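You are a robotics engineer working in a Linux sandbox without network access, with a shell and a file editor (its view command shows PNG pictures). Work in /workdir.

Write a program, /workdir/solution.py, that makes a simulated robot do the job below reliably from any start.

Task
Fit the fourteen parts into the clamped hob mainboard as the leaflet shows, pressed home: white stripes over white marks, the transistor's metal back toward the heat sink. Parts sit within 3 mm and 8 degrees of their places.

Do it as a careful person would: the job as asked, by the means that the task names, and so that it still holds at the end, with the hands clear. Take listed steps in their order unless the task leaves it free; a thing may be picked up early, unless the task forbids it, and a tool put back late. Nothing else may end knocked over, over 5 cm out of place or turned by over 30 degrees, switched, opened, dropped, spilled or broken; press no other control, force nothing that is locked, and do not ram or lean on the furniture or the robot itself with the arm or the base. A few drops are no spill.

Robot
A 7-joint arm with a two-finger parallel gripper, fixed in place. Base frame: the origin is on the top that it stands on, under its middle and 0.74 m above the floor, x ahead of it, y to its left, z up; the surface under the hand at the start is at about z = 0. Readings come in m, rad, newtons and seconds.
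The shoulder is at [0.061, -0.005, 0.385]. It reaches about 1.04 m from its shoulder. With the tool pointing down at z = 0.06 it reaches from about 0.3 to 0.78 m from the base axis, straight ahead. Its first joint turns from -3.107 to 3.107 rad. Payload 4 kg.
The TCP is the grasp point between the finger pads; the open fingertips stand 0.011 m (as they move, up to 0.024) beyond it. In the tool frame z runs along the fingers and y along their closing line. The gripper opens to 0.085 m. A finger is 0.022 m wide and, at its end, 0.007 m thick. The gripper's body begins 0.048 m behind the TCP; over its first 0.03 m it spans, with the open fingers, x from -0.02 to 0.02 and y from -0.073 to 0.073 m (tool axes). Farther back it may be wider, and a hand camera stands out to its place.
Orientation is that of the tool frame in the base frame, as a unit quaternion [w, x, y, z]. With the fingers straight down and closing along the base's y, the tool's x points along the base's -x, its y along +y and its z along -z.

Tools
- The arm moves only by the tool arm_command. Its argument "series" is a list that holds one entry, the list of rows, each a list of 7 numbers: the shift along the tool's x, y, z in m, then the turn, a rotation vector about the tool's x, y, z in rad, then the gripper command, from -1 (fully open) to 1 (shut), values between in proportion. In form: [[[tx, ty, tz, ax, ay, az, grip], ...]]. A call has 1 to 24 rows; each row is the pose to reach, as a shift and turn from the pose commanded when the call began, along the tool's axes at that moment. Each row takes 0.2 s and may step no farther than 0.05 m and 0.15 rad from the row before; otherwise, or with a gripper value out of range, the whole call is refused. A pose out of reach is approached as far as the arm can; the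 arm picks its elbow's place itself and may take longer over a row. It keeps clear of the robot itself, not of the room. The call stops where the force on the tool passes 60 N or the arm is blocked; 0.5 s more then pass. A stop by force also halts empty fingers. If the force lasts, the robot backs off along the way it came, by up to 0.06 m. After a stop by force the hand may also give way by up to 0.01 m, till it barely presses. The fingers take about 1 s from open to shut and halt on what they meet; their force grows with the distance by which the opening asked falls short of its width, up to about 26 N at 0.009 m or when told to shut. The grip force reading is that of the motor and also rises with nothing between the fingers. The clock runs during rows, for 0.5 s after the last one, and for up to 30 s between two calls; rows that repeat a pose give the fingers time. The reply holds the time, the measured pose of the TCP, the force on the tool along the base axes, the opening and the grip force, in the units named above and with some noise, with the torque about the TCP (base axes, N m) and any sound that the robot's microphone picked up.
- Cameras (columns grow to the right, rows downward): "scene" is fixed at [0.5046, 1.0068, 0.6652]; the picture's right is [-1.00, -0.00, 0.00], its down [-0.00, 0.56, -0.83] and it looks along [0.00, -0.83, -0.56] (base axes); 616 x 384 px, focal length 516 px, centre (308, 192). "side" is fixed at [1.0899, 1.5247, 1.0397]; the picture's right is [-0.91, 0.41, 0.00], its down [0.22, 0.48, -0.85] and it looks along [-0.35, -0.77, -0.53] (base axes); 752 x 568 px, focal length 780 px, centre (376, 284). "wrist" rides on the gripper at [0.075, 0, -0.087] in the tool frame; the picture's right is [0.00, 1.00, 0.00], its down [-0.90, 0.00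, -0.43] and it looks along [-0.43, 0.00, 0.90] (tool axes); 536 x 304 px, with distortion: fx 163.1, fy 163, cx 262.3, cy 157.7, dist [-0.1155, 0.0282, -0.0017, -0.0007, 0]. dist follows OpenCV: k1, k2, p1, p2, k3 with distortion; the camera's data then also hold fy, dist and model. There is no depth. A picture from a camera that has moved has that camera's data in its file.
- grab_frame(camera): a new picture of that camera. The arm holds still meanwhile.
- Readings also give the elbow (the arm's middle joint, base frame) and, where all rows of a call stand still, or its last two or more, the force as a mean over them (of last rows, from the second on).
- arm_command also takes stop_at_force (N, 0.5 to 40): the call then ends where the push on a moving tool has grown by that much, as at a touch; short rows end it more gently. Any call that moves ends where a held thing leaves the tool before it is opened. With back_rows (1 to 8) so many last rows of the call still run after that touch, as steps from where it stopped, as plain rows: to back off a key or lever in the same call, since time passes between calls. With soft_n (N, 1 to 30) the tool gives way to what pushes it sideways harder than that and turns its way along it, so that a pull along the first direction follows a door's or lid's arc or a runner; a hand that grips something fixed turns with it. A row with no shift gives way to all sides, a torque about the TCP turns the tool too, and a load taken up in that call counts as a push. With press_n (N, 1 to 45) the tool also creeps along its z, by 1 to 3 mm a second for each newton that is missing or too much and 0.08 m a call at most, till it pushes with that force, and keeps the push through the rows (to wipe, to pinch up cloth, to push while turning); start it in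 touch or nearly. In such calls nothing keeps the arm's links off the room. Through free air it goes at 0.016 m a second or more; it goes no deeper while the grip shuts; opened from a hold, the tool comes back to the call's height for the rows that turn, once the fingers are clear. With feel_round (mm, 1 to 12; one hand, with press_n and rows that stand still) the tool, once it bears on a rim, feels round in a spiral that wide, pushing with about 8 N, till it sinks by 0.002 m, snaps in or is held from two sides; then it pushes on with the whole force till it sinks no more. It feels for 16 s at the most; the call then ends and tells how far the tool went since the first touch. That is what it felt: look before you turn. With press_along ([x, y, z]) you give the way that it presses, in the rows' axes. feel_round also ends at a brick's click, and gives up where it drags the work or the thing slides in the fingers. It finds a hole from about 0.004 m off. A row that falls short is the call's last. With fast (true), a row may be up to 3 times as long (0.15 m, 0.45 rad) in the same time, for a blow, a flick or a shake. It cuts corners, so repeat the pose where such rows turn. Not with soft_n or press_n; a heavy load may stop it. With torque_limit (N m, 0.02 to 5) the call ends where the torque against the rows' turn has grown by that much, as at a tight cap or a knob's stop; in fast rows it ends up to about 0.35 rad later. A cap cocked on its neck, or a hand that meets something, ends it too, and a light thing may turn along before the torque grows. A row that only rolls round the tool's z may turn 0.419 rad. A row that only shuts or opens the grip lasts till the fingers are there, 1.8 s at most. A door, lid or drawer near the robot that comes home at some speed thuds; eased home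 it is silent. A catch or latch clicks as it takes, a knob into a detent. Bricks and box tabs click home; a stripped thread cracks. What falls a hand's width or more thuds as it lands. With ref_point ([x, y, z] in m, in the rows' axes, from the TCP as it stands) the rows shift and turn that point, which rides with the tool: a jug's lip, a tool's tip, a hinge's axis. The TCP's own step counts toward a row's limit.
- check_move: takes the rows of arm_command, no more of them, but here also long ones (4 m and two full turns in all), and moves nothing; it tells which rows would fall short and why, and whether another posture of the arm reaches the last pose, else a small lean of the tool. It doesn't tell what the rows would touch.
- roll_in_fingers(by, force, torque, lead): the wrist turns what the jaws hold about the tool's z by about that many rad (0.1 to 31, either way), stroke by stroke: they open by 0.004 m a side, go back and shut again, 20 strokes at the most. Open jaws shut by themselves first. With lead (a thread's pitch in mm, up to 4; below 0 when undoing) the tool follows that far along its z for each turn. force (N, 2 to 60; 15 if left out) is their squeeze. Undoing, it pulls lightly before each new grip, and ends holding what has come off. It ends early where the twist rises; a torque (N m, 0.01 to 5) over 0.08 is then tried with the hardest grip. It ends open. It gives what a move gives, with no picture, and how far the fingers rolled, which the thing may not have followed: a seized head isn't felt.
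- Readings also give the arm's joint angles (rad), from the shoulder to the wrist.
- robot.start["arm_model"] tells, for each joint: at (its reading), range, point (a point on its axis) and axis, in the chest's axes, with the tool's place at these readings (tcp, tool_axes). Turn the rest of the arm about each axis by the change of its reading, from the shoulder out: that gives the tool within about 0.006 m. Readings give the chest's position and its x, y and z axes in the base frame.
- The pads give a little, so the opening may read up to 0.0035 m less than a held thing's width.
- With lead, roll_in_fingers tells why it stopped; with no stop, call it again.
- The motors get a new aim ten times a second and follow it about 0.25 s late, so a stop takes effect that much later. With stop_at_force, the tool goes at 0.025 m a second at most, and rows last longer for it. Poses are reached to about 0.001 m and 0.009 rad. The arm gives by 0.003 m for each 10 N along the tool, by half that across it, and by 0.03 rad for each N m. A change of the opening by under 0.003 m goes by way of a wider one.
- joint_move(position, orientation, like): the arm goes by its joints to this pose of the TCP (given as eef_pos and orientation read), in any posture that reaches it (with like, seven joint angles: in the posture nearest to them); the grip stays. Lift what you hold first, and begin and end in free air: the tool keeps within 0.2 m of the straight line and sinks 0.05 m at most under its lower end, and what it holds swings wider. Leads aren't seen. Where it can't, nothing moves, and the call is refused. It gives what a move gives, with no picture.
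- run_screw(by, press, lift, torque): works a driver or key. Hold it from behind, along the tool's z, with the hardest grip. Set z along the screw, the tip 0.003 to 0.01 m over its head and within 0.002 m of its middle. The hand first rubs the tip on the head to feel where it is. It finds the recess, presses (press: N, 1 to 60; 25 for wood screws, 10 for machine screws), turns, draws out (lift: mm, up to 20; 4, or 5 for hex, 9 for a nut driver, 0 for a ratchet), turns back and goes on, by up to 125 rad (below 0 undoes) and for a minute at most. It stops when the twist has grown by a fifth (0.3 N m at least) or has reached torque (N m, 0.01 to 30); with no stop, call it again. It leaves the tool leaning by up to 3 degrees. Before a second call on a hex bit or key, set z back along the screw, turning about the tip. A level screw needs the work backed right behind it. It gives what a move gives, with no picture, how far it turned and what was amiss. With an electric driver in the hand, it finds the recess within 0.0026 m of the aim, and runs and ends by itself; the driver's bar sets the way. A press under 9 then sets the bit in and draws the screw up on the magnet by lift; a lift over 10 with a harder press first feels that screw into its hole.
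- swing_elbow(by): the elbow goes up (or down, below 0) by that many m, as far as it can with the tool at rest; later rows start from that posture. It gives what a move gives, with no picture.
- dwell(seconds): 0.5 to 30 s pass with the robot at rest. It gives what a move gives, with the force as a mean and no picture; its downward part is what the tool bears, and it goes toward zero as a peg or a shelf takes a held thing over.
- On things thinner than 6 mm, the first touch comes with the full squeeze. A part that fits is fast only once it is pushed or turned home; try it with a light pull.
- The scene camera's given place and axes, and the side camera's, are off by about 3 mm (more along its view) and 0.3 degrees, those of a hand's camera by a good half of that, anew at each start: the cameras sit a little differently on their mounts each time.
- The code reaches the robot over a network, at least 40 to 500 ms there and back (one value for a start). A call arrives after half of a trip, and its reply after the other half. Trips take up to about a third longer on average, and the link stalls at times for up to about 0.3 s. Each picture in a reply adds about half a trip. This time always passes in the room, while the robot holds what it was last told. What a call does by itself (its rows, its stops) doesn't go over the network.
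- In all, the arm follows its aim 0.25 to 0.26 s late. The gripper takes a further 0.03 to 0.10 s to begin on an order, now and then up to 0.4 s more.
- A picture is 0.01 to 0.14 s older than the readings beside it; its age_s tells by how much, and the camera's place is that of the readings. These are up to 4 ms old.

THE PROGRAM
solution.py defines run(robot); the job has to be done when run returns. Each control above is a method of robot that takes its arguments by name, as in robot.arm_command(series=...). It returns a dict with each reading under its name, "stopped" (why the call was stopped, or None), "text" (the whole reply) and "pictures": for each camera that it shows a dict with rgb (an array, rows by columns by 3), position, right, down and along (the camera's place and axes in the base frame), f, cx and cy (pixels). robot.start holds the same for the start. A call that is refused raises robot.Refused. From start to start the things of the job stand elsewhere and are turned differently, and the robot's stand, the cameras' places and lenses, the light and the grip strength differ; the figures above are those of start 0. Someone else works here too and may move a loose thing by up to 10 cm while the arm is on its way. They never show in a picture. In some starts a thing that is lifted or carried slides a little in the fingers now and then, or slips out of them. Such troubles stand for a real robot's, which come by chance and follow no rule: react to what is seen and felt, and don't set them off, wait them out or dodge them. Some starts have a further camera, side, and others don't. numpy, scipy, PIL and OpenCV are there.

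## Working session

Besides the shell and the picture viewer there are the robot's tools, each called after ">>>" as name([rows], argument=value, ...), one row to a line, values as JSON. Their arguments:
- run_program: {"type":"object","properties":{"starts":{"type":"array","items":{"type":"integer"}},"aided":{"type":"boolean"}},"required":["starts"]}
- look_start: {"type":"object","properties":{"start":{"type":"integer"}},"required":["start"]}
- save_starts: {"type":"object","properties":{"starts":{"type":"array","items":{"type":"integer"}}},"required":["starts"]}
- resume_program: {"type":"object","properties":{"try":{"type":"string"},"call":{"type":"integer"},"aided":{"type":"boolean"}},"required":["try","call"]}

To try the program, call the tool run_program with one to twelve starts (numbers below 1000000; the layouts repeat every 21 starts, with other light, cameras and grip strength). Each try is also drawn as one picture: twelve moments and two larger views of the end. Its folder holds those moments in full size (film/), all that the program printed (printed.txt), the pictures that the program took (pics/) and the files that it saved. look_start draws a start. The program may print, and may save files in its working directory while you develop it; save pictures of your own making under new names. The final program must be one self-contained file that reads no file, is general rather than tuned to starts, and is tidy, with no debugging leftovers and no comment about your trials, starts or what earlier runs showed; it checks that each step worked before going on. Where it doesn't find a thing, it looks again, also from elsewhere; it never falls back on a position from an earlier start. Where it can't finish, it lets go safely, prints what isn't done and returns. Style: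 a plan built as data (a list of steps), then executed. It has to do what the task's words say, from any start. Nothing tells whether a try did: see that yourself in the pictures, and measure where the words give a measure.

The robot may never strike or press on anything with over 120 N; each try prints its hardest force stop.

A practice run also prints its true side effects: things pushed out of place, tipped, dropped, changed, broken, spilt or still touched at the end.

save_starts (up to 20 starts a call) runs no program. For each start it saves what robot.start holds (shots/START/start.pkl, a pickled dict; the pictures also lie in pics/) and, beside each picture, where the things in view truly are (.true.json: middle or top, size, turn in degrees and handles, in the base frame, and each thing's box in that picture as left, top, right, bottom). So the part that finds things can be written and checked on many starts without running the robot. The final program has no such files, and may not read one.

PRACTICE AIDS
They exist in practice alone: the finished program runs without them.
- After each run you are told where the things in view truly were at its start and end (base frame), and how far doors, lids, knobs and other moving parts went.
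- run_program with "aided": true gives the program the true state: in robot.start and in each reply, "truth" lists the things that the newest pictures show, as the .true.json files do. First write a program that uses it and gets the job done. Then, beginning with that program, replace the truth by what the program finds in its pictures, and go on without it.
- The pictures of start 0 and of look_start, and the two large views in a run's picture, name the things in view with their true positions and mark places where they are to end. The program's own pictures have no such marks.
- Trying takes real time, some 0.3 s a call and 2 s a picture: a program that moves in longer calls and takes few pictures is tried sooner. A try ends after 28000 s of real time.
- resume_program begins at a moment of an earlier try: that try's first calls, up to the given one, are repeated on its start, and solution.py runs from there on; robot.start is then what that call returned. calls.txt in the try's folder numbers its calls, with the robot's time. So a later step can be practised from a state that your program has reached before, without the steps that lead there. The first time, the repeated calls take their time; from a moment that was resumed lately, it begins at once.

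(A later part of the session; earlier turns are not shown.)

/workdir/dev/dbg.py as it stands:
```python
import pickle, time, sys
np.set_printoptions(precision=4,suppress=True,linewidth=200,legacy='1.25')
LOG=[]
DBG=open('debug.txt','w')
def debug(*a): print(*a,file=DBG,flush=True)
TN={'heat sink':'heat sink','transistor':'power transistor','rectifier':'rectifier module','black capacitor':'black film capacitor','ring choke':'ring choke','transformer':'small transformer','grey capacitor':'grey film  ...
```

```bash
cd /workdir; ls -la . src dev runs; wc -l src/*.py dev/*.py; cat build.sh; cat src/a_geom.py src/b_parts.py
```

```text
.:
total 84
drwxr-xr-x  9 agent agent  4096 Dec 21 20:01 .
drwxr-xr-x 22 root  root   4096 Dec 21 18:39 ..
-rwxr-xr-x  1 agent agent    94 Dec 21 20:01 build.sh
-rw-r--r--  1 agent agent     0 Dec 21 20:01 debug.txt
drwxr-xr-x  2 agent agent  4096 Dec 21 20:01 dev
drwxr-xr-x  2 agent agent  4096 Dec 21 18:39 pics
drwxr-xr-x 13 agent agent  4096 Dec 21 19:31 runs
drwxr-xr-x 42 agent agent  4096 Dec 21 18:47 shots
-rw-r--r--  1 agent agent 35284 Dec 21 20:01 solution.py
drwxr-xr-x  2 agent agent  4096 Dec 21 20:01 src
drwxr-xr-x  3 agent agent  4096 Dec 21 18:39 start0
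-rw-r--r--  1 agent agent  1087 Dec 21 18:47 tab.py
-rw-r--r--  1 agent agent   264 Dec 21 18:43 up.py
drwxr-xr-x  2 agent agent  4096 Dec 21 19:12 v

dev:
total 92
drwxr-xr-x 2 agent agent  4096 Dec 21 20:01 .
drwxr-xr-x 9 agent agent  4096 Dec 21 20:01 ..
-rw-r--r-- 1 agent agent  1062 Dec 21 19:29 b0.py
-rw-r--r-- 1 agent agent  3158 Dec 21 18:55 ba0.py
-rw-r--r-- 1 agent agent  4032 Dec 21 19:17 base.py
-rw-r--r-- 1 agent agent  4809 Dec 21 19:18 board.py
-rw-r--r-- 1 agent agent   963 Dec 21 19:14 boards.pkl
-rw-r--r-- 1 agent agent   613 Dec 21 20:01 dbg.py
-rw-r--r-- 1 agent agent  1754 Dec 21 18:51 e1.py
-rw-r--r-- 1 agent agent  3039 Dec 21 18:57 e2.py
-rw-r--r-- 1 agent agent  2492 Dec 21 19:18 e3.py
-rw-r--r-- 1 agent agent  1477 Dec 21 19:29 fake.py
-rw-r--r-- 1 agent agent  2226 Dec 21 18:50 kin.py
-rw-r--r-- 1 agent agent  3407 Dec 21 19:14 lay.py
-rw-r--r-- 1 agent agent   649 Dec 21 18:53 mont.py
-rw-r--r-- 1 agent agent   777 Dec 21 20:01 t.py
-rw-r--r-- 1 agent agent   180 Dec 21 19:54 tags.py
-rw-r--r-- 1 agent agent 14141 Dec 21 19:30 x1.py
-rw-r--r-- 1 agent agent  3719 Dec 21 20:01 x2.py

runs:
total 52
drwxr-xr-x 13 agent agent 4096 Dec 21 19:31 .
drwxr-xr-x  9 agent agent 4096 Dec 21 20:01 ..
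drwxr-xr-x  4 agent agent 4096 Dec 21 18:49 003_start0
drwxr-xr-x  4 agent agent 4096 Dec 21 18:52 004_start0
drwxr-xr-x  4 agent agent 4096 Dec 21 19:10 005_start17
drwxr-xr-x  4 agent agent 4096 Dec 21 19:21 006_start0
drwxr-xr-x  4 agent agent 4096 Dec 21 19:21 006_start10
drwxr-xr-x  4 agent agent 4096 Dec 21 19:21 006_start12
drwxr-xr-x  4 agent agent 4096 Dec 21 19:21 006_start3
drwxr-xr-x  4 agent agent 4096 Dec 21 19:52 007_start0
drwxr-xr-x  4 agent agent 4096 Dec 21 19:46 007_start12
drwxr-xr-x  4 agent agent 4096 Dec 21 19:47 007_start18
drwxr-xr-x  4 agent agent 4096 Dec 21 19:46 007_start4

src:
total 52
drwxr-xr-x 2 agent agent 4096 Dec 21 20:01 .
drwxr-xr-x 9 agent agent 4096 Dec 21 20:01 ..
-rw-r--r-- 1 agent agent 2118 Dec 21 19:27 a_geom.py
-rw-r--r-- 1 agent agent 2162 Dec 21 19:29 b_parts.py
-rw-r--r-- 1 agent agent 8287 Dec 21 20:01 c_arm.py
-rw-r--r-- 1 agent agent 5912 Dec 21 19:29 d_world.py
-rw-r--r-- 1 agent agent 6859 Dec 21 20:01 e_board.py
-rw-r--r-- 1 agent agent 5614 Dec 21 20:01 g_travel.py
   86 src/a_geom.py
   51 src/b_parts.py
  178 src/c_arm.py
  117 src/d_world.py
  129 src/e_board.py
  103 src/g_travel.py
   25 dev/b0.py
   49 dev/ba0.py
   84 dev/base.py
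   75 dev/board.py
    6 dev/dbg.py
   31 dev/e1.py
   58 dev/e2.py
   44 dev/e3.py
   25 dev/fake.py
   45 dev/kin.py
   48 dev/lay.py
   12 dev/mont.py
   11 dev/t.py
    3 dev/tags.py
  230 dev/x1.py
   49 dev/x2.py
 1459 total
#!/bin/bash
cd /workdir; cat src/a_geom.py dev/dbg.py $(ls src/[b-g]_*.py) "$@" > solution.py
import itertools
from dataclasses import dataclass, field

import cv2
import numpy as np
from scipy.optimize import least_squares, linear_sum_assignment
from scipy.spatial.transform import Rotation

MM = 0.001
DEG = np.pi / 180
X, Y, Z = np.eye(3)


# ---------------------------------------------------------------- geometry

def unit(v):
    return np.asarray(v, float) / (np.linalg.norm(v) + 1e-12)


def turn(vector):
    return cv2.Rodrigues(np.asarray(vector, float))[0]


def turn_vector(R):
    return Rotation.from_matrix(R).as_rotvec()


def wrap(angle):
    return (angle + np.pi) % (2 * np.pi) - np.pi


def frame(R=None, at=(0, 0, 0)):
    T = np.eye(4)
    T[:3, 3] = at
    if R is not None:
        T[:3, :3] = R
    return T


def inverse(T):
    return frame(T[:3, :3].T, -T[:3, :3].T @ T[:3, 3])


def apply(T, points):
    return np.asarray(points) @ T[:3, :3].T + T[:3, 3]


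def shifted(T, by):
    return frame(T[:3, :3], T[:3, 3] + by)


def turned(T, vector, about):
    R = turn(vector)
    return frame(R @ T[:3, :3], about + R @ (T[:3, 3] - about))


def gap(A, B):
    """Distance and angle between two poses."""
    return np.linalg.norm(A[:3, 3] - B[:3, 3]), np.linalg.norm(turn_vector(A[:3, :3].T @ B[:3, :3]))


def between(A, B, s):
    R = A[:3, :3] @ turn(s * turn_vector(A[:3, :3].T @ B[:3, :3]))
    return frame(R, A[:3, 3] + s * (B[:3, 3] - A[:3, 3]))


def swing(a, b):
    """The smallest rotation that takes direction a to direction b."""
    axis = np.cross(a, b)
    return turn(unit(axis) * np.arctan2(np.linalg.norm(axis), np.dot(a, b)))


def lattice(*axes):
    return np.array(list(itertools.product(*axes)), float)


def box_skin(low, high, step):
    """Points on the surface of a box."""
    points = lattice(*[np.linspace(a, b, int(np.ceil((b - a) / step)) + 1) for a, b in zip(low, high)])
    return points[(np.isclose(points, low) | np.isclose(points, high)).any(1)]


def tube_skin(radius, heights, count=14):
    angles = np.arange(count) * 2 * np.pi / count
    return np.array([[radius * np.cos(a), radius * np.sin(a), z] for z in heights for a in angles])


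# ---------------------------------------------------------------- the parts

PIN = 6 * MM


@dataclass(eq=False)
class Part:
    """A part's own frame has its origin under the body's middle, z up and x along the board when it is fitted."""
    name: str
    seat: tuple
    size: tuple
    pins: tuple
    shape: str = 'box'
    turns: tuple = (0, 180)
    rests: tuple = ('side',)
    pose: np.ndarray = None
    fitted: bool = False

    def __post_init__(self):
        self.size = np.array(self.size) * MM
        self.pins = np.array([(*np.append(pin, 0)[:2], 0) for pin in self.pins]).reshape(-1, 3) * MM
        self.middle = Z * self.size[2] / 2
        half = self.size / 2
        if self.shape == 'can':
            body = tube_skin(half[0], np.linspace(0, self.size[2], 5), 24)
        elif self.shape == 'rod':
            body = tube_skin(half[1], np.linspace(-half[0], half[0], 7), 12)[:, ::-1] + self.middle
        else:
            body = box_skin(self.middle - half, self.middle + half, 7 * MM)
        self.skin = np.vstack([body, self.pins - PIN * Z])


def parts_list():
    return [
        Part('heat sink', (-56, 42), (80, 28, 32), (-28, 28)),
        Part('transistor', (-82, 23), (16, 5, 21), (-5.4, 0, 5.4), turns=(0,)),
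        Part('rectifier', (-36, 23), (30, 5, 20), (-12.5, -2.5, 5, 12.5), turns=(0,)),
        Part('black capacitor', (80, 42), (36, 17, 28), (-15, 15)),
        Part('ring choke', (24, 42), (33, 16, 36), (-8, 8), 'ring'),
        Part('transformer', (78, 0), (21, 19, 21), ((-6, -6), (6, -6), (-6, 6), (6, 6)), rests=('pins',)),
        Part('grey capacitor', (20, 0), (32, 19, 30), (-13, 13)),
        Part('control card', (-58, -6), (40, 4, 28), (-12, 5, 12), turns=(0,)),
        Part('relay', (4, -42), (19, 16, 16), (-6, 6)),
        Part('yellow capacitor', (-34, -42), (27, 13, 22), (-10.5, 10.5)),
        Part('fuse', (-82, -42), (32, 6.3, 6.3), (), 'rod'),
        Part('buzzer', (93, -42), (16, 16, 14), (-5, 5), 'can'),
        Part('purple can', (64, -42), (12, 12, 21), (-2.5, 2.5), 'can', turns=(0,)),
        Part('blue can', (36, -42), (15, 15, 25), (-3.75, 3.75), 'can', turns=(0,)),
    ]
```

```bash
cd /workdir; cat src/c_arm.py src/d_world.py
```

```text
# ---------------------------------------------------------------- the arm

STROKE = 0.085
LOOK_OPENING = 0.02
DOWNWARD = np.diag([1.0, -1.0, -1.0])


def fingertip(width):
    """How far the fingertips stand beyond the TCP at this opening."""
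    link = 0.05715
    return 0.011 + link * (np.sqrt(1 - (width / 2 / link - 0.1045) ** 2) - 0.769)


def grip_for(opening):
    return float(np.clip(1 - 2 * opening / STROKE, -1, 1))


class Kinematics:
    def __init__(self, start):
        model, chest = start['arm_model'], np.array(start['chest position'])
        self.zero, self.limits = np.array(model['at']), np.array(model['range'])
        self.points = np.array(model['point']) + chest
        self.axes = np.array([unit(axis) for axis in model['axis']])
        self.tool = frame(Rotation.from_matrix(np.array(model['tool_axes']).T).as_matrix(), model['tcp'] + chest)
        self.skew = np.array([np.cross(np.eye(3), axis) for axis in self.axes])
        tool, points, _ = self.forward(np.zeros(7))
        self.shoulder = np.array([*points[0, :2], points[1, 2]])
        self.upper, self.lower, self.hand = np.diff([*points[[1, 3, 5], 2], tool[2, 3]])

    def forward(self, joints):
        delta = (np.asarray(joints) - self.zero)[:, None, None]
        turns = np.eye(3) + np.sin(delta) * self.skew + (1 - np.cos(delta)) * self.skew @ self.skew
        R, t, points, axes = np.eye(3), np.zeros(3), np.empty((7, 3)), np.empty((7, 3))
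        for i in range(7):
            points[i], axes[i] = R @ self.points[i] + t, R @ self.axes[i]
            R = R @ turns[i]
            t = points[i] - R @ self.points[i]
        return frame(R, t) @ self.tool, points, axes

    def margin(self, joints):
        return np.minimum(joints - self.limits[:, 0], self.limits[:, 1] - joints).min(-1)

    def postures(self, T):
        """Postures with the elbow up that put the tool at T, as (ease, joints), the easiest first."""
        reach = T[:3, 3] - self.hand * T[:3, 2] - self.shoulder
        length = np.linalg.norm(reach)
        if not 0.262 < length < self.upper + self.lower - 0.012 or np.hypot(*reach[:2]) < 0.15:
            return []
        ahead = reach / length
        up = unit(Z - ahead * ahead[2])
        cosine = (self.upper ** 2 + length ** 2 - self.lower ** 2) / (2 * self.upper * length)
        found = []
        for swivel in (0, 0.35, -0.35, 0.7, -0.7):
            arm = cosine * ahead + np.sqrt(1 - cosine ** 2) * turn(swivel * ahead) @ up
            forearm = (reach - self.upper * arm) / self.lower
            j1, j2 = np.arctan2(arm[1], arm[0]), np.arccos(arm[2])
            R = turn(j1 * Z) @ turn(j2 * Y)
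            x, y, z = R.T @ forearm
            j3, j4 = -np.arctan2(y, x), np.arccos(np.clip(z, -1, 1))
            W = (R @ turn(-j3 * Z) @ turn(j4 * Y)).T @ T[:3, :3] @ np.diag([-1, -1, 1])
            for side in (1, -1):
                j5, j6 = -np.arctan2(side * W[1, 2], side * W[0, 2]), side * np.arccos(np.clip(W[2, 2], -1, 1))
                j7 = -np.arctan2(side * W[2, 1], -side * W[2, 0])
                joints = np.array([j1, j2, j3, j4, j5, j6, j7])
                room = self.margin(joints)
                if room > 0.08 and abs(j5) < 2.1:
                    found.append((min(room, 0.5) - 0.3 * abs(swivel) - 0.03 * abs(j5), joints))
        return sorted(found, key=lambda item: -item[0])

    def track(self, joints, poses):
        """The posture in which the least joint motion through these poses ends, or None if it meets a limit."""
        for T in poses:
            for _ in range(6):
                tool, points, axes = self.forward(joints)
                miss = np.r_[T[:3, 3] - tool[:3, 3], 0.3 * cv2.Rodrigues(T[:3, :3] @ tool[:3, :3].T)[0].ravel()]
                if np.linalg.norm(miss) < 2 * MM:
                    break
                jacobian = np.vstack([np.cross(axes, tool[:3, 3] - points).T, 0.3 * axes.T])
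                step = jacobian.T @ np.linalg.solve(jacobian @ jacobian.T + 1e-4 * np.eye(6), miss)
                joints = joints + step * min(1, 0.25 / np.abs(step).max())
            if self.margin(joints) < 0.04 or np.linalg.norm(miss) > 5 * MM or points[3, 2] < 0.36:
                return None
        return joints

    def ease(self, T):
        found = self.postures(T)
        return found[0][0] if found else -np.inf

    def bearing(self, T):
        """A pose as azimuth, radius, height, lean and roll about the arm's column."""
        x, y = T[:2, 3] - self.shoulder[:2]
        azimuth = np.arctan2(y, x)
        R = turn(-azimuth * Z) @ T[:3, :3]
        lean = swing(-Z, R[:, 2])
        level = lean.T @ R
        return np.array([azimuth, np.hypot(x, y), T[2, 3], *turn_vector(lean)[:2], np.arctan2(level[1, 0], level[0, 0])])

    def pose(self, bearing):
        azimuth, radius, height, lean_x, lean_y, roll = bearing
        R = turn(azimuth * Z) @ turn([lean_x, lean_y, 0]) @ turn(roll * Z) @ DOWNWARD
        return frame(R, [*(self.shoulder[:2] + radius * np.array([np.cos(azimuth), np.sin(azimuth)])), height])


class Arm:
    def __init__(self, robot):
        self.robot, self.kinematics, self.grip = robot, Kinematics(robot.start), -1.0
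        self.read(robot.start)
        self.aim = self.pose

    def read(self, reply):
        w, x, y, z = reply['orientation']
        self.pose = frame(Rotation.from_quat([x, y, z, w]).as_matrix(), reply['eef_pos'])
        self.joints, self.force = np.array(reply['joint angles']), np.array(reply['force'])
        self.width, self.stopped, self.reply = reply['width'], reply['stopped'], reply

    def rows(self, poses, grips):
        steps = [inverse(self.aim) @ T for T in poses]
        return [[*map(float, S[:3, 3]), *map(float, turn_vector(S[:3, :3])), float(g)] for S, g in zip(steps, grips)]

    def follow(self, poses, grips=None, **options):
        """Run the tool through these poses; tells whether it got to the last one."""
        grips = [self.grip] * len(poses) if grips is None else grips
        for i in range(0, len(poses), 22):
            batch = poses[i:i + 22]
            self.read(self.robot.arm_command(series=[self.rows(batch, grips[i:i + 22])], **options))
            self.aim, self.grip = batch[-1], grips[i + len(batch) - 1]
            short = 'out of reach' in self.reply['text']
            if self.stopped or short or 'press_n' in options:
                self.aim = self.pose
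            if self.stopped or short:
                return False
        return True

    def line(self, start, end, step=0.045, angle=0.13):
        distance, turning = gap(start, end)
        count = max(1, int(np.ceil(max(distance / step, turning / angle))))
        return [between(start, end, (k + 1) / count) for k in range(count)]

    def move(self, T, step=0.045, rest=1, **options):
        return self.follow(self.line(self.aim, T, step) + [T] * rest, **options)

    def open_to(self, width, wait=0):
        self.follow([self.aim] * (1 + wait), [grip_for(width)] * (1 + wait))

    def rest(self):
        """Wait until the tool has caught up with its aim."""
        for _ in range(3):
            before = self.pose
            if gap(before, self.aim)[0] < 1.8 * MM:
                return
            self.follow([self.aim])
            if gap(before, self.pose)[0] < 0.5 * MM:
                break
        if gap(self.pose, self.aim)[0] > 2.5 * MM:
            self.aim = self.pose

    def settle(self, T, within=0.5 * MM, tries=3):
        """Trim the aim until the measured pose is T."""
        for _ in range(tries):
            miss = T[:3, 3] - self.pose[:3, 3]
            twist = turn_vector(T[:3, :3] @ self.pose[:3, :3].T)
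            if np.linalg.norm(miss) < within and np.linalg.norm(twist) < 0.005:
                break
            self.move(frame(turn(twist) @ self.aim[:3, :3], self.aim[:3, 3] + 0.8 * miss))

    def jump(self, T, joints):
        x, y, z, w = map(float, Rotation.from_matrix(T[:3, :3]).as_quat())
        try:
            self.read(self.robot.joint_move(position=T[:3, 3].tolist(), orientation=[w, x, y, z], like=joints.tolist()))
        except self.robot.Refused:
            return False
        self.aim = self.pose
        return not self.stopped

    def lift_elbow(self):
        self.read(self.robot.swing_elbow(by=0.25))


# ---------------------------------------------------------------- keeping clear, and choosing grips

PAD = 22 * MM
HAND = np.vstack([box_skin((-20, -38, -100), (20, 38, -48), 13), tube_skin(39, (-100, -120, -140)),
                  tube_skin(48, np.arange(-160, -400, -30)), box_skin((-56, -19, -124), (-33, 19, -83), 13),
                  box_skin((40, -46, -173), (83, 46, -144), 23),
                  [(x, y, z) for x, z in ((62, -93), (74, -88), (86, -83), (98, -107), (74, -118), (50, -110))
                   for y in (-14, 0, 14)]]) * MM
FINGER = np.vstack([lattice(np.linspace(-11, 11, 7), (0, 3.3, 6.7), (0, -4, -9, -16, -26, -37)),
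                    lattice((-7.5, 0, 7.5), (10, 13.7), (-6.5, -12, -18, -25, -32)),
                    [(x, y, z) for x in (-17, -6, 6, 17) for y, z in ((8, -39), (17, -39), (24, -43), (31, -48),
                                                                     (36, -56), (36, -70), (36, -85))]]) * MM


def finger_points(width):
    points = FINGER + [0, width / 2, fingertip(width)]
    return np.vstack([points, points * [1, -1, 1]])


class Obstacles:
    """The table and a set of boxes, each given as its pose and half size."""

    def __init__(self, boxes, table):
        self.table = table
        self.back = np.array([inverse(T) for T, _ in boxes]).reshape(-1, 4, 4)
        self.half = np.array([half for _, half in boxes]).reshape(-1, 3)

    def distances(self, points, which=slice(None)):
        back = self.back[which]
        over = np.abs(points @ back[:, :3, :3].transpose(0, 2, 1) + back[:, None, :3, 3]) - self.half[which, None]
        return np.sqrt((np.maximum(over, 0) ** 2).sum(-1)) + np.minimum(over.max(-1), 0)

    def clearance(self, points, enough=0.03):
        middle = (points.min(0) + points.max(0)) / 2
        near = self.distances(middle[None])[:, 0] < np.linalg.norm(points.max(0) - middle) + enough
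        return min(enough, points[:, 2].min() - self.table, self.distances(points, near).min(initial=1))

    def shortfall(self, T, widths, fingers, body):
        """By how much the hand at T lacks these clearances at these openings; at most zero if it is clear."""
        lack = fingers - self.clearance(apply(T, np.vstack([finger_points(w) for w in widths])), fingers + 0.01)
        return max(lack, body - self.clearance(apply(T, HAND), body + 0.01))


@dataclass
class Grip:
    """The tool's pose in the part's frame."""
    hand: np.ndarray
    width: float
    hold: float


def contact_patch(part, axis):
    """Points of the part's middle section that pads closing along this axis would bear on, and the width there."""
    x, y, z = (np.linspace(-s / 2, s / 2, int(s / (1.3 * MM)) + 2) for s in part.size)
    line = np.linspace(-0.7, 0.7, 2) * MM
    if part.shape == 'can' and abs(axis[2]) < 0.5:
        return part.middle + lattice(line, z) @ np.stack([np.cross(Z, axis), Z]), part.size[0]
    if part.shape == 'rod':
        return part.middle + lattice(line, x) @ np.stack([np.cross(X, axis), X]), part.size[1]
    along = np.argmax(np.abs(axis))
    points = lattice(*[[0] if i == along else values for i, values in enumerate((x, y, z))])
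    if part.shape == 'ring' and along == 0:
        points = lattice([0], y, (part.size[2] - part.size[0]) / 2 + np.linspace(-2, 2, 4) * MM)
    return part.middle + points, part.size[along]


def closing_axes(part, pose):
    """Directions in the part's frame along which the fingers may close, as it lies."""
    up = pose[2, :3]
    if part.shape == 'rod':
        return [unit(np.cross(X, up))]
    if part.shape == 'can' and abs(up[2]) < 0.95:
        return [unit(np.cross(Z, up))] + [Z] * int(abs(up[2]) < 0.3)
    if part.shape == 'can':
        return [turn(angle * Z) @ X for angle in np.arange(0, 180, 30) * DEG]
    return [axis for axis in (X, Y, Z) if abs(axis @ up) < 0.62]


def best_grip(part, axes, places, least):
    """The firmest grip with these tool axes that is clear at each place (pose, obstacles, play, clearance)."""
    patch, width = contact_patch(part, axes[:, 1])
    flat = (patch - part.middle) @ axes[:, [0, 2]]
    step = 1.0 * MM
    span = np.abs(flat[:, 0]).max() + 8 * MM
    tips = lattice(np.arange(-int(span / step), int(span / step) + 1) * step,
                   np.arange(flat[:, 1].min() + 2 * MM, min(flat[:, 1].max() + 6 * MM, flat[:, 1].min() + 0.03), step))
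    inside = np.minimum(PAD / 2 - np.abs(flat[:, 0] - tips[:, :1]), tips[:, 1:] - flat[:, 1])
    cover = np.clip(inside / (2 * MM), 0, 1)
    weight = cover.sum(1) + 1e-9
    centre = cover @ flat / weight[:, None]
    spread = np.sqrt(np.maximum(cover @ (flat ** 2).sum(1) / weight - (centre ** 2).sum(1), 0))
    lever = np.linalg.norm((centre @ axes[:, [0, 2]].T)[:, :2], axis=1)
    hold = 5 * np.tanh(spread / (5 * MM)) - 0.12 * lever / MM - 0.03 * np.abs(centre[:, 0] - tips[:, 0]) / MM
    hold -= 0.02 * (tips[:, 1] - flat[:, 1].min()) / MM
    hold[spread < least] = -np.inf
    while np.isfinite(hold.max()):
        i = np.argmax(hold)
        hand = frame(axes, part.middle + axes @ [tips[i, 0], 0, tips[i, 1] - fingertip(width)])
        for pose, obstacles, play, clear in places:
            lack = obstacles.shortfall(pose @ hand, (width, min(width + 2 * play, STROKE)), clear, clear + 4 * MM)
            if lack > 0:
                hold[np.linalg.norm(tips - tips[i], axis=1) < max(lack, step / 2)] = -np.inf
                break
        else:
            return Grip(hand, width, hold[i])
    return None


def tool_axes(part, pose, tilts):
    """Tool axes in the part's frame for each way to close on it, with the fingers tilted by these angles."""
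    for axis in closing_axes(part, pose):
        down = unit(axis * (axis @ pose[2, :3]) - pose[2, :3])
        for y, tilt in itertools.product((axis, -axis), tilts):
            z = turn(tilt * DEG * y) @ down
            yield np.stack([np.cross(y, z), y, z], 1), tilt
```

```bash
cd /workdir; cat src/e_board.py src/g_travel.py dev/dbg.py dev/x2.py
```

```text
# ---------------------------------------------------------------- pictures and the board

BOARD_SIZE = np.array([216, 133]) * MM
BOARD_TOP = 20.5 * MM


class Picture:
    def __init__(self, data, tool=None, width=None):
        self.rgb, self.tool, self.width = data['rgb'].astype(np.float32), tool, width
        axes = Rotation.from_matrix(np.stack([data['right'], data['down'], data['along']], 1)).as_matrix()
        self.given = self.pose = frame(axes, data['position'])
        self.focal = np.array([data['f'], data.get('fy', data['f'])])
        self.centre = np.array([data['cx'], data['cy']])
        self.distortion = data.get('dist', np.zeros(5))

    def mounted(self, mount):
        """Correct the camera's given place by a shift and a turn in its own axes."""
        self.pose = self.given @ frame(turn(mount[3:]), mount[:3])
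        return self

    def project(self, points):
        local = apply(inverse(self.pose), points)
        ahead = local[..., 2] > 0.35 * np.linalg.norm(local, axis=-1)
        x, y = (local[..., i] / np.where(ahead, local[..., 2], np.inf) for i in (0, 1))
        k1, k2, p1, p2, k3 = self.distortion
        r2 = x * x + y * y
        gain = 1 + r2 * (k1 + r2 * (k2 + r2 * k3))
        bent = np.stack([x * gain + 2 * p1 * x * y + p2 * (r2 + 2 * x * x),
                         y * gain + p1 * (r2 + 2 * y * y) + 2 * p2 * x * y], -1)
        return np.where(ahead[..., None], bent * self.focal + self.centre, -100)

    def sample(self, points, image=None):
        """The picture's values at a grid of points in the room; not a number where it doesn't show them."""
        pixels = self.project(points).astype(np.float32)
        values = cv2.remap(self.rgb if image is None else image, pixels, None, cv2.INTER_CUBIC)
        values[((pixels < 2) | (pixels > np.array(self.rgb.shape[1::-1]) - 3)).any(-1)] = np.nan
        return values


class Sheet:
    """A grid of cells on the x-y plane of a frame, centred on its origin."""

    def __init__(self, pose, size, cell):
        self.pose, self.cell = pose, cell
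        self.count = np.round(np.array(size) / cell).astype(int)
        self.points = self.place(np.stack(np.meshgrid(*map(np.arange, self.count)), -1))

    def local(self, cells):
        return (np.asarray(cells) - (self.count - 1) / 2) * self.cell

    def place(self, cells):
        return self.local(cells) @ self.pose[:3, :2].T + self.pose[:3, 3]

    def cells(self, local):
        return np.asarray(local)[..., :2] / self.cell + (self.count - 1) / 2

    def rectangles(self, mask, size):
        """Patches of the mask as (misfit to this size, pose), the best first."""
        k = int(0.012 / self.cell) | 1
        mask = cv2.morphologyEx(mask.astype(np.uint8), cv2.MORPH_CLOSE, np.ones((k, k)))
        mask = cv2.morphologyEx(mask, cv2.MORPH_OPEN, np.ones((2 * k + 1, 2 * k + 1)))
        found = []
        for outline in cv2.findContours(mask, cv2.RETR_EXTERNAL, cv2.CHAIN_APPROX_NONE)[0]:
            middle, sides, angle = cv2.minAreaRect(outline)
            area = cv2.contourArea(outline) * self.cell ** 2
            misfit = np.abs(np.sort(sides)[::-1] * self.cell - size).sum() + 0.1 * abs(area / np.prod(size) - 1)
            yaw = (angle + 90 * (sides[0] < sides[1])) * DEG
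            found.append((misfit, frame(self.pose[:3, :3] @ turn(yaw * Z), self.place(middle))))
        return sorted(found, key=lambda item: item[0])


def boards_in(picture, around, span, cell):
    """Orange patches of about the board's size, as (misfit, pose), turned so that the white marks are in front."""
    sheet = Sheet(frame(at=(*around[:2], BOARD_TOP)), (span, span), cell)
    red, green, blue = np.moveaxis(picture.sample(sheet.points), -1, 0)
    found = []
    for misfit, pose in sheet.rectangles((red > green) & (green > 1.4 * blue) & (red > 35), BOARD_SIZE):
        blue = picture.sample(Sheet(pose, (0.216, 0.132), MM).points)[..., 2]
        backwards = blue[14:34, 130:172].mean() < blue[::-1, ::-1][14:34, 130:172].mean()
        found.append((misfit, pose @ frame(turn(np.pi * backwards * Z))))
    return found


def holes_in(picture, board, holes, loose):
    """The numbers and pixels of the board's holes that this picture shows."""
    sheet = Sheet(board, (0.24, 0.13), 0.25 * MM)
    red = np.nan_to_num(picture.sample(sheet.points)[..., 0])
    usable = cv2.blur((red > 0.3 * np.percentile(red, 80)).astype(np.float32), (33, 33)) > 0.9
    level = np.log(np.maximum(red, 5))
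    spots = (cv2.GaussianBlur(level, (0, 0), 1.6) - cv2.GaussianBlur(level, (0, 0), 4.8)) * usable
    reach, best = 32 if loose else 6, (np.inf, None)
    for scale, yaw in lattice(np.linspace(0.95, 1.05, 13), np.linspace(-0.03, 0.03, 9)) if loose else [(1, 0)]:
        cells = sheet.cells(scale * holes @ turn(yaw * Z).T).round().astype(int)
        votes = sum(spots[y - reach:y + reach + 1, x - reach:x + reach + 1] for x, y in cells)
        if votes.min() < best[0]:
            best = votes.min(), cells + np.unravel_index(votes.argmin(), votes.shape)[::-1] - reach
    numbers, pixels = [], []
    offsets = np.stack(np.meshgrid(np.arange(-5, 6), np.arange(-5, 6)), -1)
    for number, (x, y) in enumerate(best[1]):
        window = spots[y - 5:y + 6, x - 5:x + 6]
        dx, dy = offsets.reshape(-1, 2)[window.argmin()]
        x, y = x + dx, y + dy
        if max(abs(dx), abs(dy)) < 5 and window.min() < -0.025 and usable[y - 8:y + 9, x - 8:x + 9].all():
            weight = np.maximum(window.min() / 2 - spots[y - 5:y + 6, x - 5:x + 6], 0)
            numbers.append(number)
            pixels.append(picture.project(sheet.place((x, y) + np.tensordot(weight, offsets, 2) / weight.sum())))
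    return np.array(numbers, int), np.reshape(pixels, (-1, 2))


def calibrate(pictures, board, holes):
    """The board's pose, the hand camera's mounting error, and the share of the holes that agree with them."""
    def unpack(values):
        return frame(turn(values[3] * Z), values[:3]), values[4:]

    def residuals(values):
        pose, mount = unpack(values)
        misses = [(picture.mounted(mount).project(apply(pose, holes[numbers])) - pixels).ravel()
                  for picture, (numbers, pixels) in zip(pictures, seen)]
        return np.concatenate([mount / [0.01, 0.01, 0.02, 0.015, 0.015, 0.015], [(values[2] - BOARD_TOP) / 0.003], *misses])

    values = np.r_[board[:3, 3], np.arctan2(board[1, 0], board[0, 0]), np.zeros(6)]
    for loose in (True, True, False):
        board, mount = unpack(values)
        seen = [holes_in(picture.mounted(mount), board, holes, loose) for picture in pictures]
        values = least_squares(residuals, values, loss='soft_l1', f_scale=0.3, x_scale='jac').x
    misses = np.linalg.norm(residuals(values)[7:].reshape(-1, 2), axis=1)
    return *unpack(values), (misses < 0.7).sum() / (len(holes) * len(pictures))


# ---------------------------------------------------------------- travelling and looking

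def route(arm, goal, joints, obstacles, points):
    """Tool poses from the arm's aim up, across and down to the goal, turning as the joints would on the way there."""
    kinematics = arm.kinematics
    start, end = kinematics.bearing(arm.aim), kinematics.bearing(goal)

    def attitude(share):
        T = kinematics.forward(arm.joints + share * (joints - arm.joints))[0]
        return turn(-kinematics.bearing(T)[0] * Z) @ T[:3, :3]

    first, last = (turn_vector(attitude(share).T @ turn(-bearing[0] * Z) @ T[:3, :3])
                   for share, bearing, T in ((0, start, arm.aim), (1, end, goal)))
    length = max(gap(arm.aim, goal)[0], 0.2 * np.abs(joints - arm.joints).max())
    shares, path = np.linspace(0, 1, 3 + int(length / 0.015)), []
    for share in shares:
        bearing = start + share * (end - start)
        T = kinematics.pose(bearing)
        T[:3, :3] = turn(bearing[0] * Z) @ attitude(share) @ turn(first + share * (last - first))
        margin = min(0.03, 0.009 + 0.4 * length * min(share, 1 - share))
        while T[2, 3] < 0.5 and (lack := margin - obstacles.clearance(apply(T, points), 0.04)) > 0:
            T[2, 3] += max(lack, 4 * MM)
        path.append(T)
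    heights = np.array([T[2, 3] for T in path])
    for i, T in enumerate(path):
        T[2, 3] = (heights - 0.015 * np.maximum(np.abs(np.arange(len(path)) - i) - 2, 0)).max()
    poses = [arm.aim]
    if path[0][2, 3] > arm.aim[2, 3] + MM:
        poses += arm.line(arm.aim, path[0], 0.02) + [path[0]]
    for T, ahead in zip(path[1:], path[2:] + [None]):
        if ahead is None or len(arm.line(poses[-1], ahead, 0.04)) > 1:
            poses += arm.line(poses[-1], T, 0.04)
    if path[-1][2, 3] > goal[2, 3] + MM:
        poses += [path[-1]] * 2 + arm.line(path[-1], goal, 0.015)
    return poses[1:] + [goal] * 2


def travel(arm, goal, obstacles, opening=None, load=()):
    """Take the tool to the goal clear of the obstacles, setting the opening on the way; tells whether it is there."""
    kinematics = arm.kinematics
    openings = [arm.width] + [opening] * (opening is not None)
    points = np.vstack([HAND, *map(finger_points, openings), np.reshape(load, (-1, 3))])
    grip = arm.grip if opening is None else grip_for(opening)
    for remedy in ('none', 'elbow', 'joints', 'joints'):
        postures = kinematics.postures(goal)
        if not postures:
            return False
        if remedy != 'none':
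            arm.move(shifted(arm.aim, Z * max(0, 0.12 - arm.aim[2, 3])))
            arm.lift_elbow()
        if remedy == 'joints':
            arm.move(shifted(arm.aim, Z * max(0, 0.3 - arm.aim[2, 3])))
            bearing = kinematics.bearing(goal)
            above = kinematics.pose([bearing[0], 0.48, 0.3, 0, 0, np.clip(postures[0][1][6], -2, 2)])
            arm.jump(above, kinematics.postures(above)[0][1])
        best = None
        for _, joints in sorted(postures, key=lambda item: np.linalg.norm(item[1] - arm.joints) - 6 * item[0])[:5]:
            poses = route(arm, goal, joints, obstacles, points)
            reached = kinematics.track(arm.joints, poses)
            if reached is not None and abs(reached[4]) < 2.3 and kinematics.margin(reached) > 0.1:
                best = poses
                break
        debug('travel', remedy, best and len(best), arm.joints.round(2), joints.round(2), best and reached.round(2))
        if best is None:
            continue
        early = next((i for i in range(1, len(best)) if np.array_equal(best[i], best[i - 1])), 0)
        early = early if np.allclose(best[early][:2], arm.aim[:2], atol=1e-4) and early < len(best) - 2 else 0
        arrived = arm.follow(best, [arm.grip] * early + [grip] * (len(best) - early))
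        debug('   ->', arrived, arm.joints.round(2), np.round(gap(arm.pose, goal), 4), arm.stopped)
        if arrived:
            arm.rest()
            return True
        if arm.stopped:
            return False
    return False


def viewpoint(arm, camera, target, direction, radius, distances, obstacles):
    """A tool pose from which the hand camera sees this ball from about that direction, as close as may be."""
    options = []
    ways = [unit(turn(swerve * Z) @ direction + steeper * Z)
            for swerve in (0, 0.5, -0.5) for steeper in (0, 0.6, 2)]
    if direction[2] > 0.95:
        ways = [direction] + [unit(Z + lean * turn(angle * Z) @ X) for angle in np.arange(8) * np.pi / 4 for lean in (0.3, 0.7)]
    for yaw, pitch in lattice(np.arange(16) * np.pi / 8, np.array([-15, 0, 18, 34]) * DEG):
        R = turn(yaw * Z) @ turn(pitch * Y) @ DOWNWARD
        effort = 0.12 * gap(frame(R), arm.aim)[1]
        for way in ways:
            x, y, z = -way @ R @ camera[:3, :3]
            for distance in distances:
                extent = radius / distance
                if z > 0.5 and abs(x / z) < min(0.8, 1.6 - extent) and extent - 1.0 < y / z < 0.06 - extent:
                    cost = np.log(distance) + 1.2 * np.arccos(min(way @ direction, 1)) + effort + 0.2 * abs(x / z)
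                    options.append((cost, R, target + distance * way))
    sight, fingers = np.linspace(0.25, 1, 12)[:, None], np.array([arm.width, LOOK_OPENING])
    for _, R, eye in sorted(options, key=lambda option: option[0]):
        T = frame(R, eye - R @ camera[:3, 3])
        if arm.kinematics.ease(T) > 0.15 and obstacles.shortfall(T, fingers[1:], 0.011, 0.016) <= 0 \
                and obstacles.clearance(target + sight * (eye - target) + 0.004 * Z) > -0.002:
            return T
    return None

import pickle, time, sys
np.set_printoptions(precision=4,suppress=True,linewidth=200,legacy='1.25')
LOG=[]
DBG=open('debug.txt','w')
def debug(*a): print(*a,file=DBG,flush=True)
TN={'heat sink':'heat sink','transistor':'power transistor','rectifier':'rectifier module','black capacitor':'black film capacitor','ring choke':'ring choke','transformer':'small transformer','grey capacitor':'grey film capacitor','control card':'control card','relay':'white relay','yellow capacitor':'yellow film capacitor','fuse':'ceramic fuse','buzzer':'buzzer','purple can':'purple can capacitor','blue can':'blue can capacitor'}
def run(robot):
    arm=Arm(robot); kin=arm.kinematics; parts=parts_list(); T={t['name']:t for t in robot.start['truth']}
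    holes=np.vstack([p.pins+[*np.array(p.seat)*MM,0] for p in parts])
    camera=inverse(arm.pose)@Picture(robot.start['pictures']['wrist']).pose
    fixed=[(frame(at=(0.02,0.045,0.05)),np.array([0.11,0.18,0.055])),(frame(at=(0.06,0,0.25)),np.array([0.06,0.06,0.25])),(frame(at=(0,0,0.03)),np.array([0.11,0.11,0.03]))]
    def look(target,way,radius,dists,boxes,tag):
        ob=Obstacles(boxes,0.0); t=time.time()
        G=viewpoint(arm,camera,np.array(target),unit(way),radius,dists,ob); t=time.time()-t
        if G is None: debug('NO VIEW',tag); return None
        if not travel(arm,G,ob,LOOK_OPENING): debug('NO TRAVEL',tag); return None
        r=robot.grab_frame(camera='wrist'); d=r['pictures']['wrist']
        for x in r['truth']: T[x['name']]=x
        LOG.append(dict(pic=d,tag=tag,truth=r['truth'],tool=arm.pose.copy(),width=arm.width,time=arm.reply['time'],target=np.array(target)))
        debug(arm.reply['time'],'look',tag,round(t,2),round(np.linalg.norm(d['position']-target),3),(d['position']-apply(arm.pose,camera[:3,3]))*1000)
        return Picture(d,arm.pose,arm.width)
    c=sorted([x for cam in ('scene','wrist') for x in boards_in(Picture(robot.start['pictures'][cam]),(0.1,0),1.6,0.003)],key=lambda a:a[0])
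    board=c[0][1]; debug([round(x[0],3) for x in c],board)
    arm.move(shifted(arm.aim,Z*max(0,0.34-arm.aim[2,3])))
    pic=look(board[:3,3],Z,0.13,(0.45,),fixed+[(frame(),np.array([2,2,0.28]))][:0],'b0')
    c=boards_in(pic,board[:3,3],0.5,0.0015); board=c[0][1]; debug([round(x[0],3) for x in c],board)
    leaf=(board@frame(turn(-27*DEG*X),(-0.02,0.25,0.10)),np.array([0.28,0.06,0.2]))
    wall=(board@frame(at=(0,0.45,0.3)),np.array([2,0.08,0.5]))
    low=(frame(at=(0,0,0)),np.array([2,2,0.045]))
    rough=fixed+[leaf,wall,low]
    pics=[]
    for (u,v),way,d in (((0,0),Z,0.22),((-0.05,0),Z-0.3*Y,0.14),((0.05,0),Z+0.4*X,0.14),((0,0),Z-0.4*X+0.3*Y,0.15)):
        pics.append(look(apply(board,(u,v,0.03)),board[:3,:3]@way,0.05,(d-0.03,d,d+0.04),rough,'cal'))
    board,mount,share=calibrate([p for p in pics if p],board,holes); debug('CAL',board[:3,3],mount*1000,share); print('CAL',board[:3,3],mount*1000,share)
    for u,v in [(-0.14,-0.16),(-0.4,-0.16),(-0.4,0.14),(-0.14,0.1),(0.14,0.1),(0.4,0.14),(0.4,-0.12),(0.14,-0.14)]:
        look(apply(board,(u,v,0.03)),Z,0.09,(0.2,0.25,0.32),rough,'survey')
    t=T['leaflet']; R=turn(t['yaw']*DEG*Z)
    fixed+=[(frame(R,np.array(t['centre'])+R@[0,0.03,-0.03])@frame(turn(-27*DEG*X)),np.array([0.215,0.07,0.19])),wall,(board@frame(at=(0,0,-0.02)),np.array([0.127,0.075,0.02]))]
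    for n,dx in (('power transistor',0.062),('rectifier module',0.005)):
        t=T[n]; R=turn(t['yaw']*DEG*Z); fixed.append((frame(R,np.r_[t['centre'][:2],0]+R@[dx,0,0]),np.array([0.095,0.073,0.014])))
    def boxes(): 
        out=[]
        for p in parts:
            t=T.get(TN[p.name])
            if t is None: continue
            sz=np.array(t['size']); h=t['foot_top_z'][1]/2
            out.append((frame(turn(t['yaw']*DEG*Z),(*t['centre'][:2],h)),np.array([sz[0]/2,(sz[1] if t['tilt']<15 else sz[2])/2,h])))
        return out
    todo=[p for p in parts if TN[p.name] in T]
    while todo:
        p=min(todo,key=lambda p:np.linalg.norm(T[TN[p.name]]['centre']-arm.aim[:3,3])); todo.remove(p)
        for k in range(3):
            t=T[TN[p.name]]; side=turn(t['yaw']*DEG*Z)@Y
            look(t['centre'],[Z,side+0.8*Z,-side+0.8*Z][k],np.linalg.norm(t['size'])/2,(0.065,0.08,0.1,0.125,0.16,0.2,0.26),fixed+boxes(),p.name)
    pickle.dump(LOG,open('log.pkl','wb')); pickle.dump((board,mount),open('cal.pkl','wb'))
```

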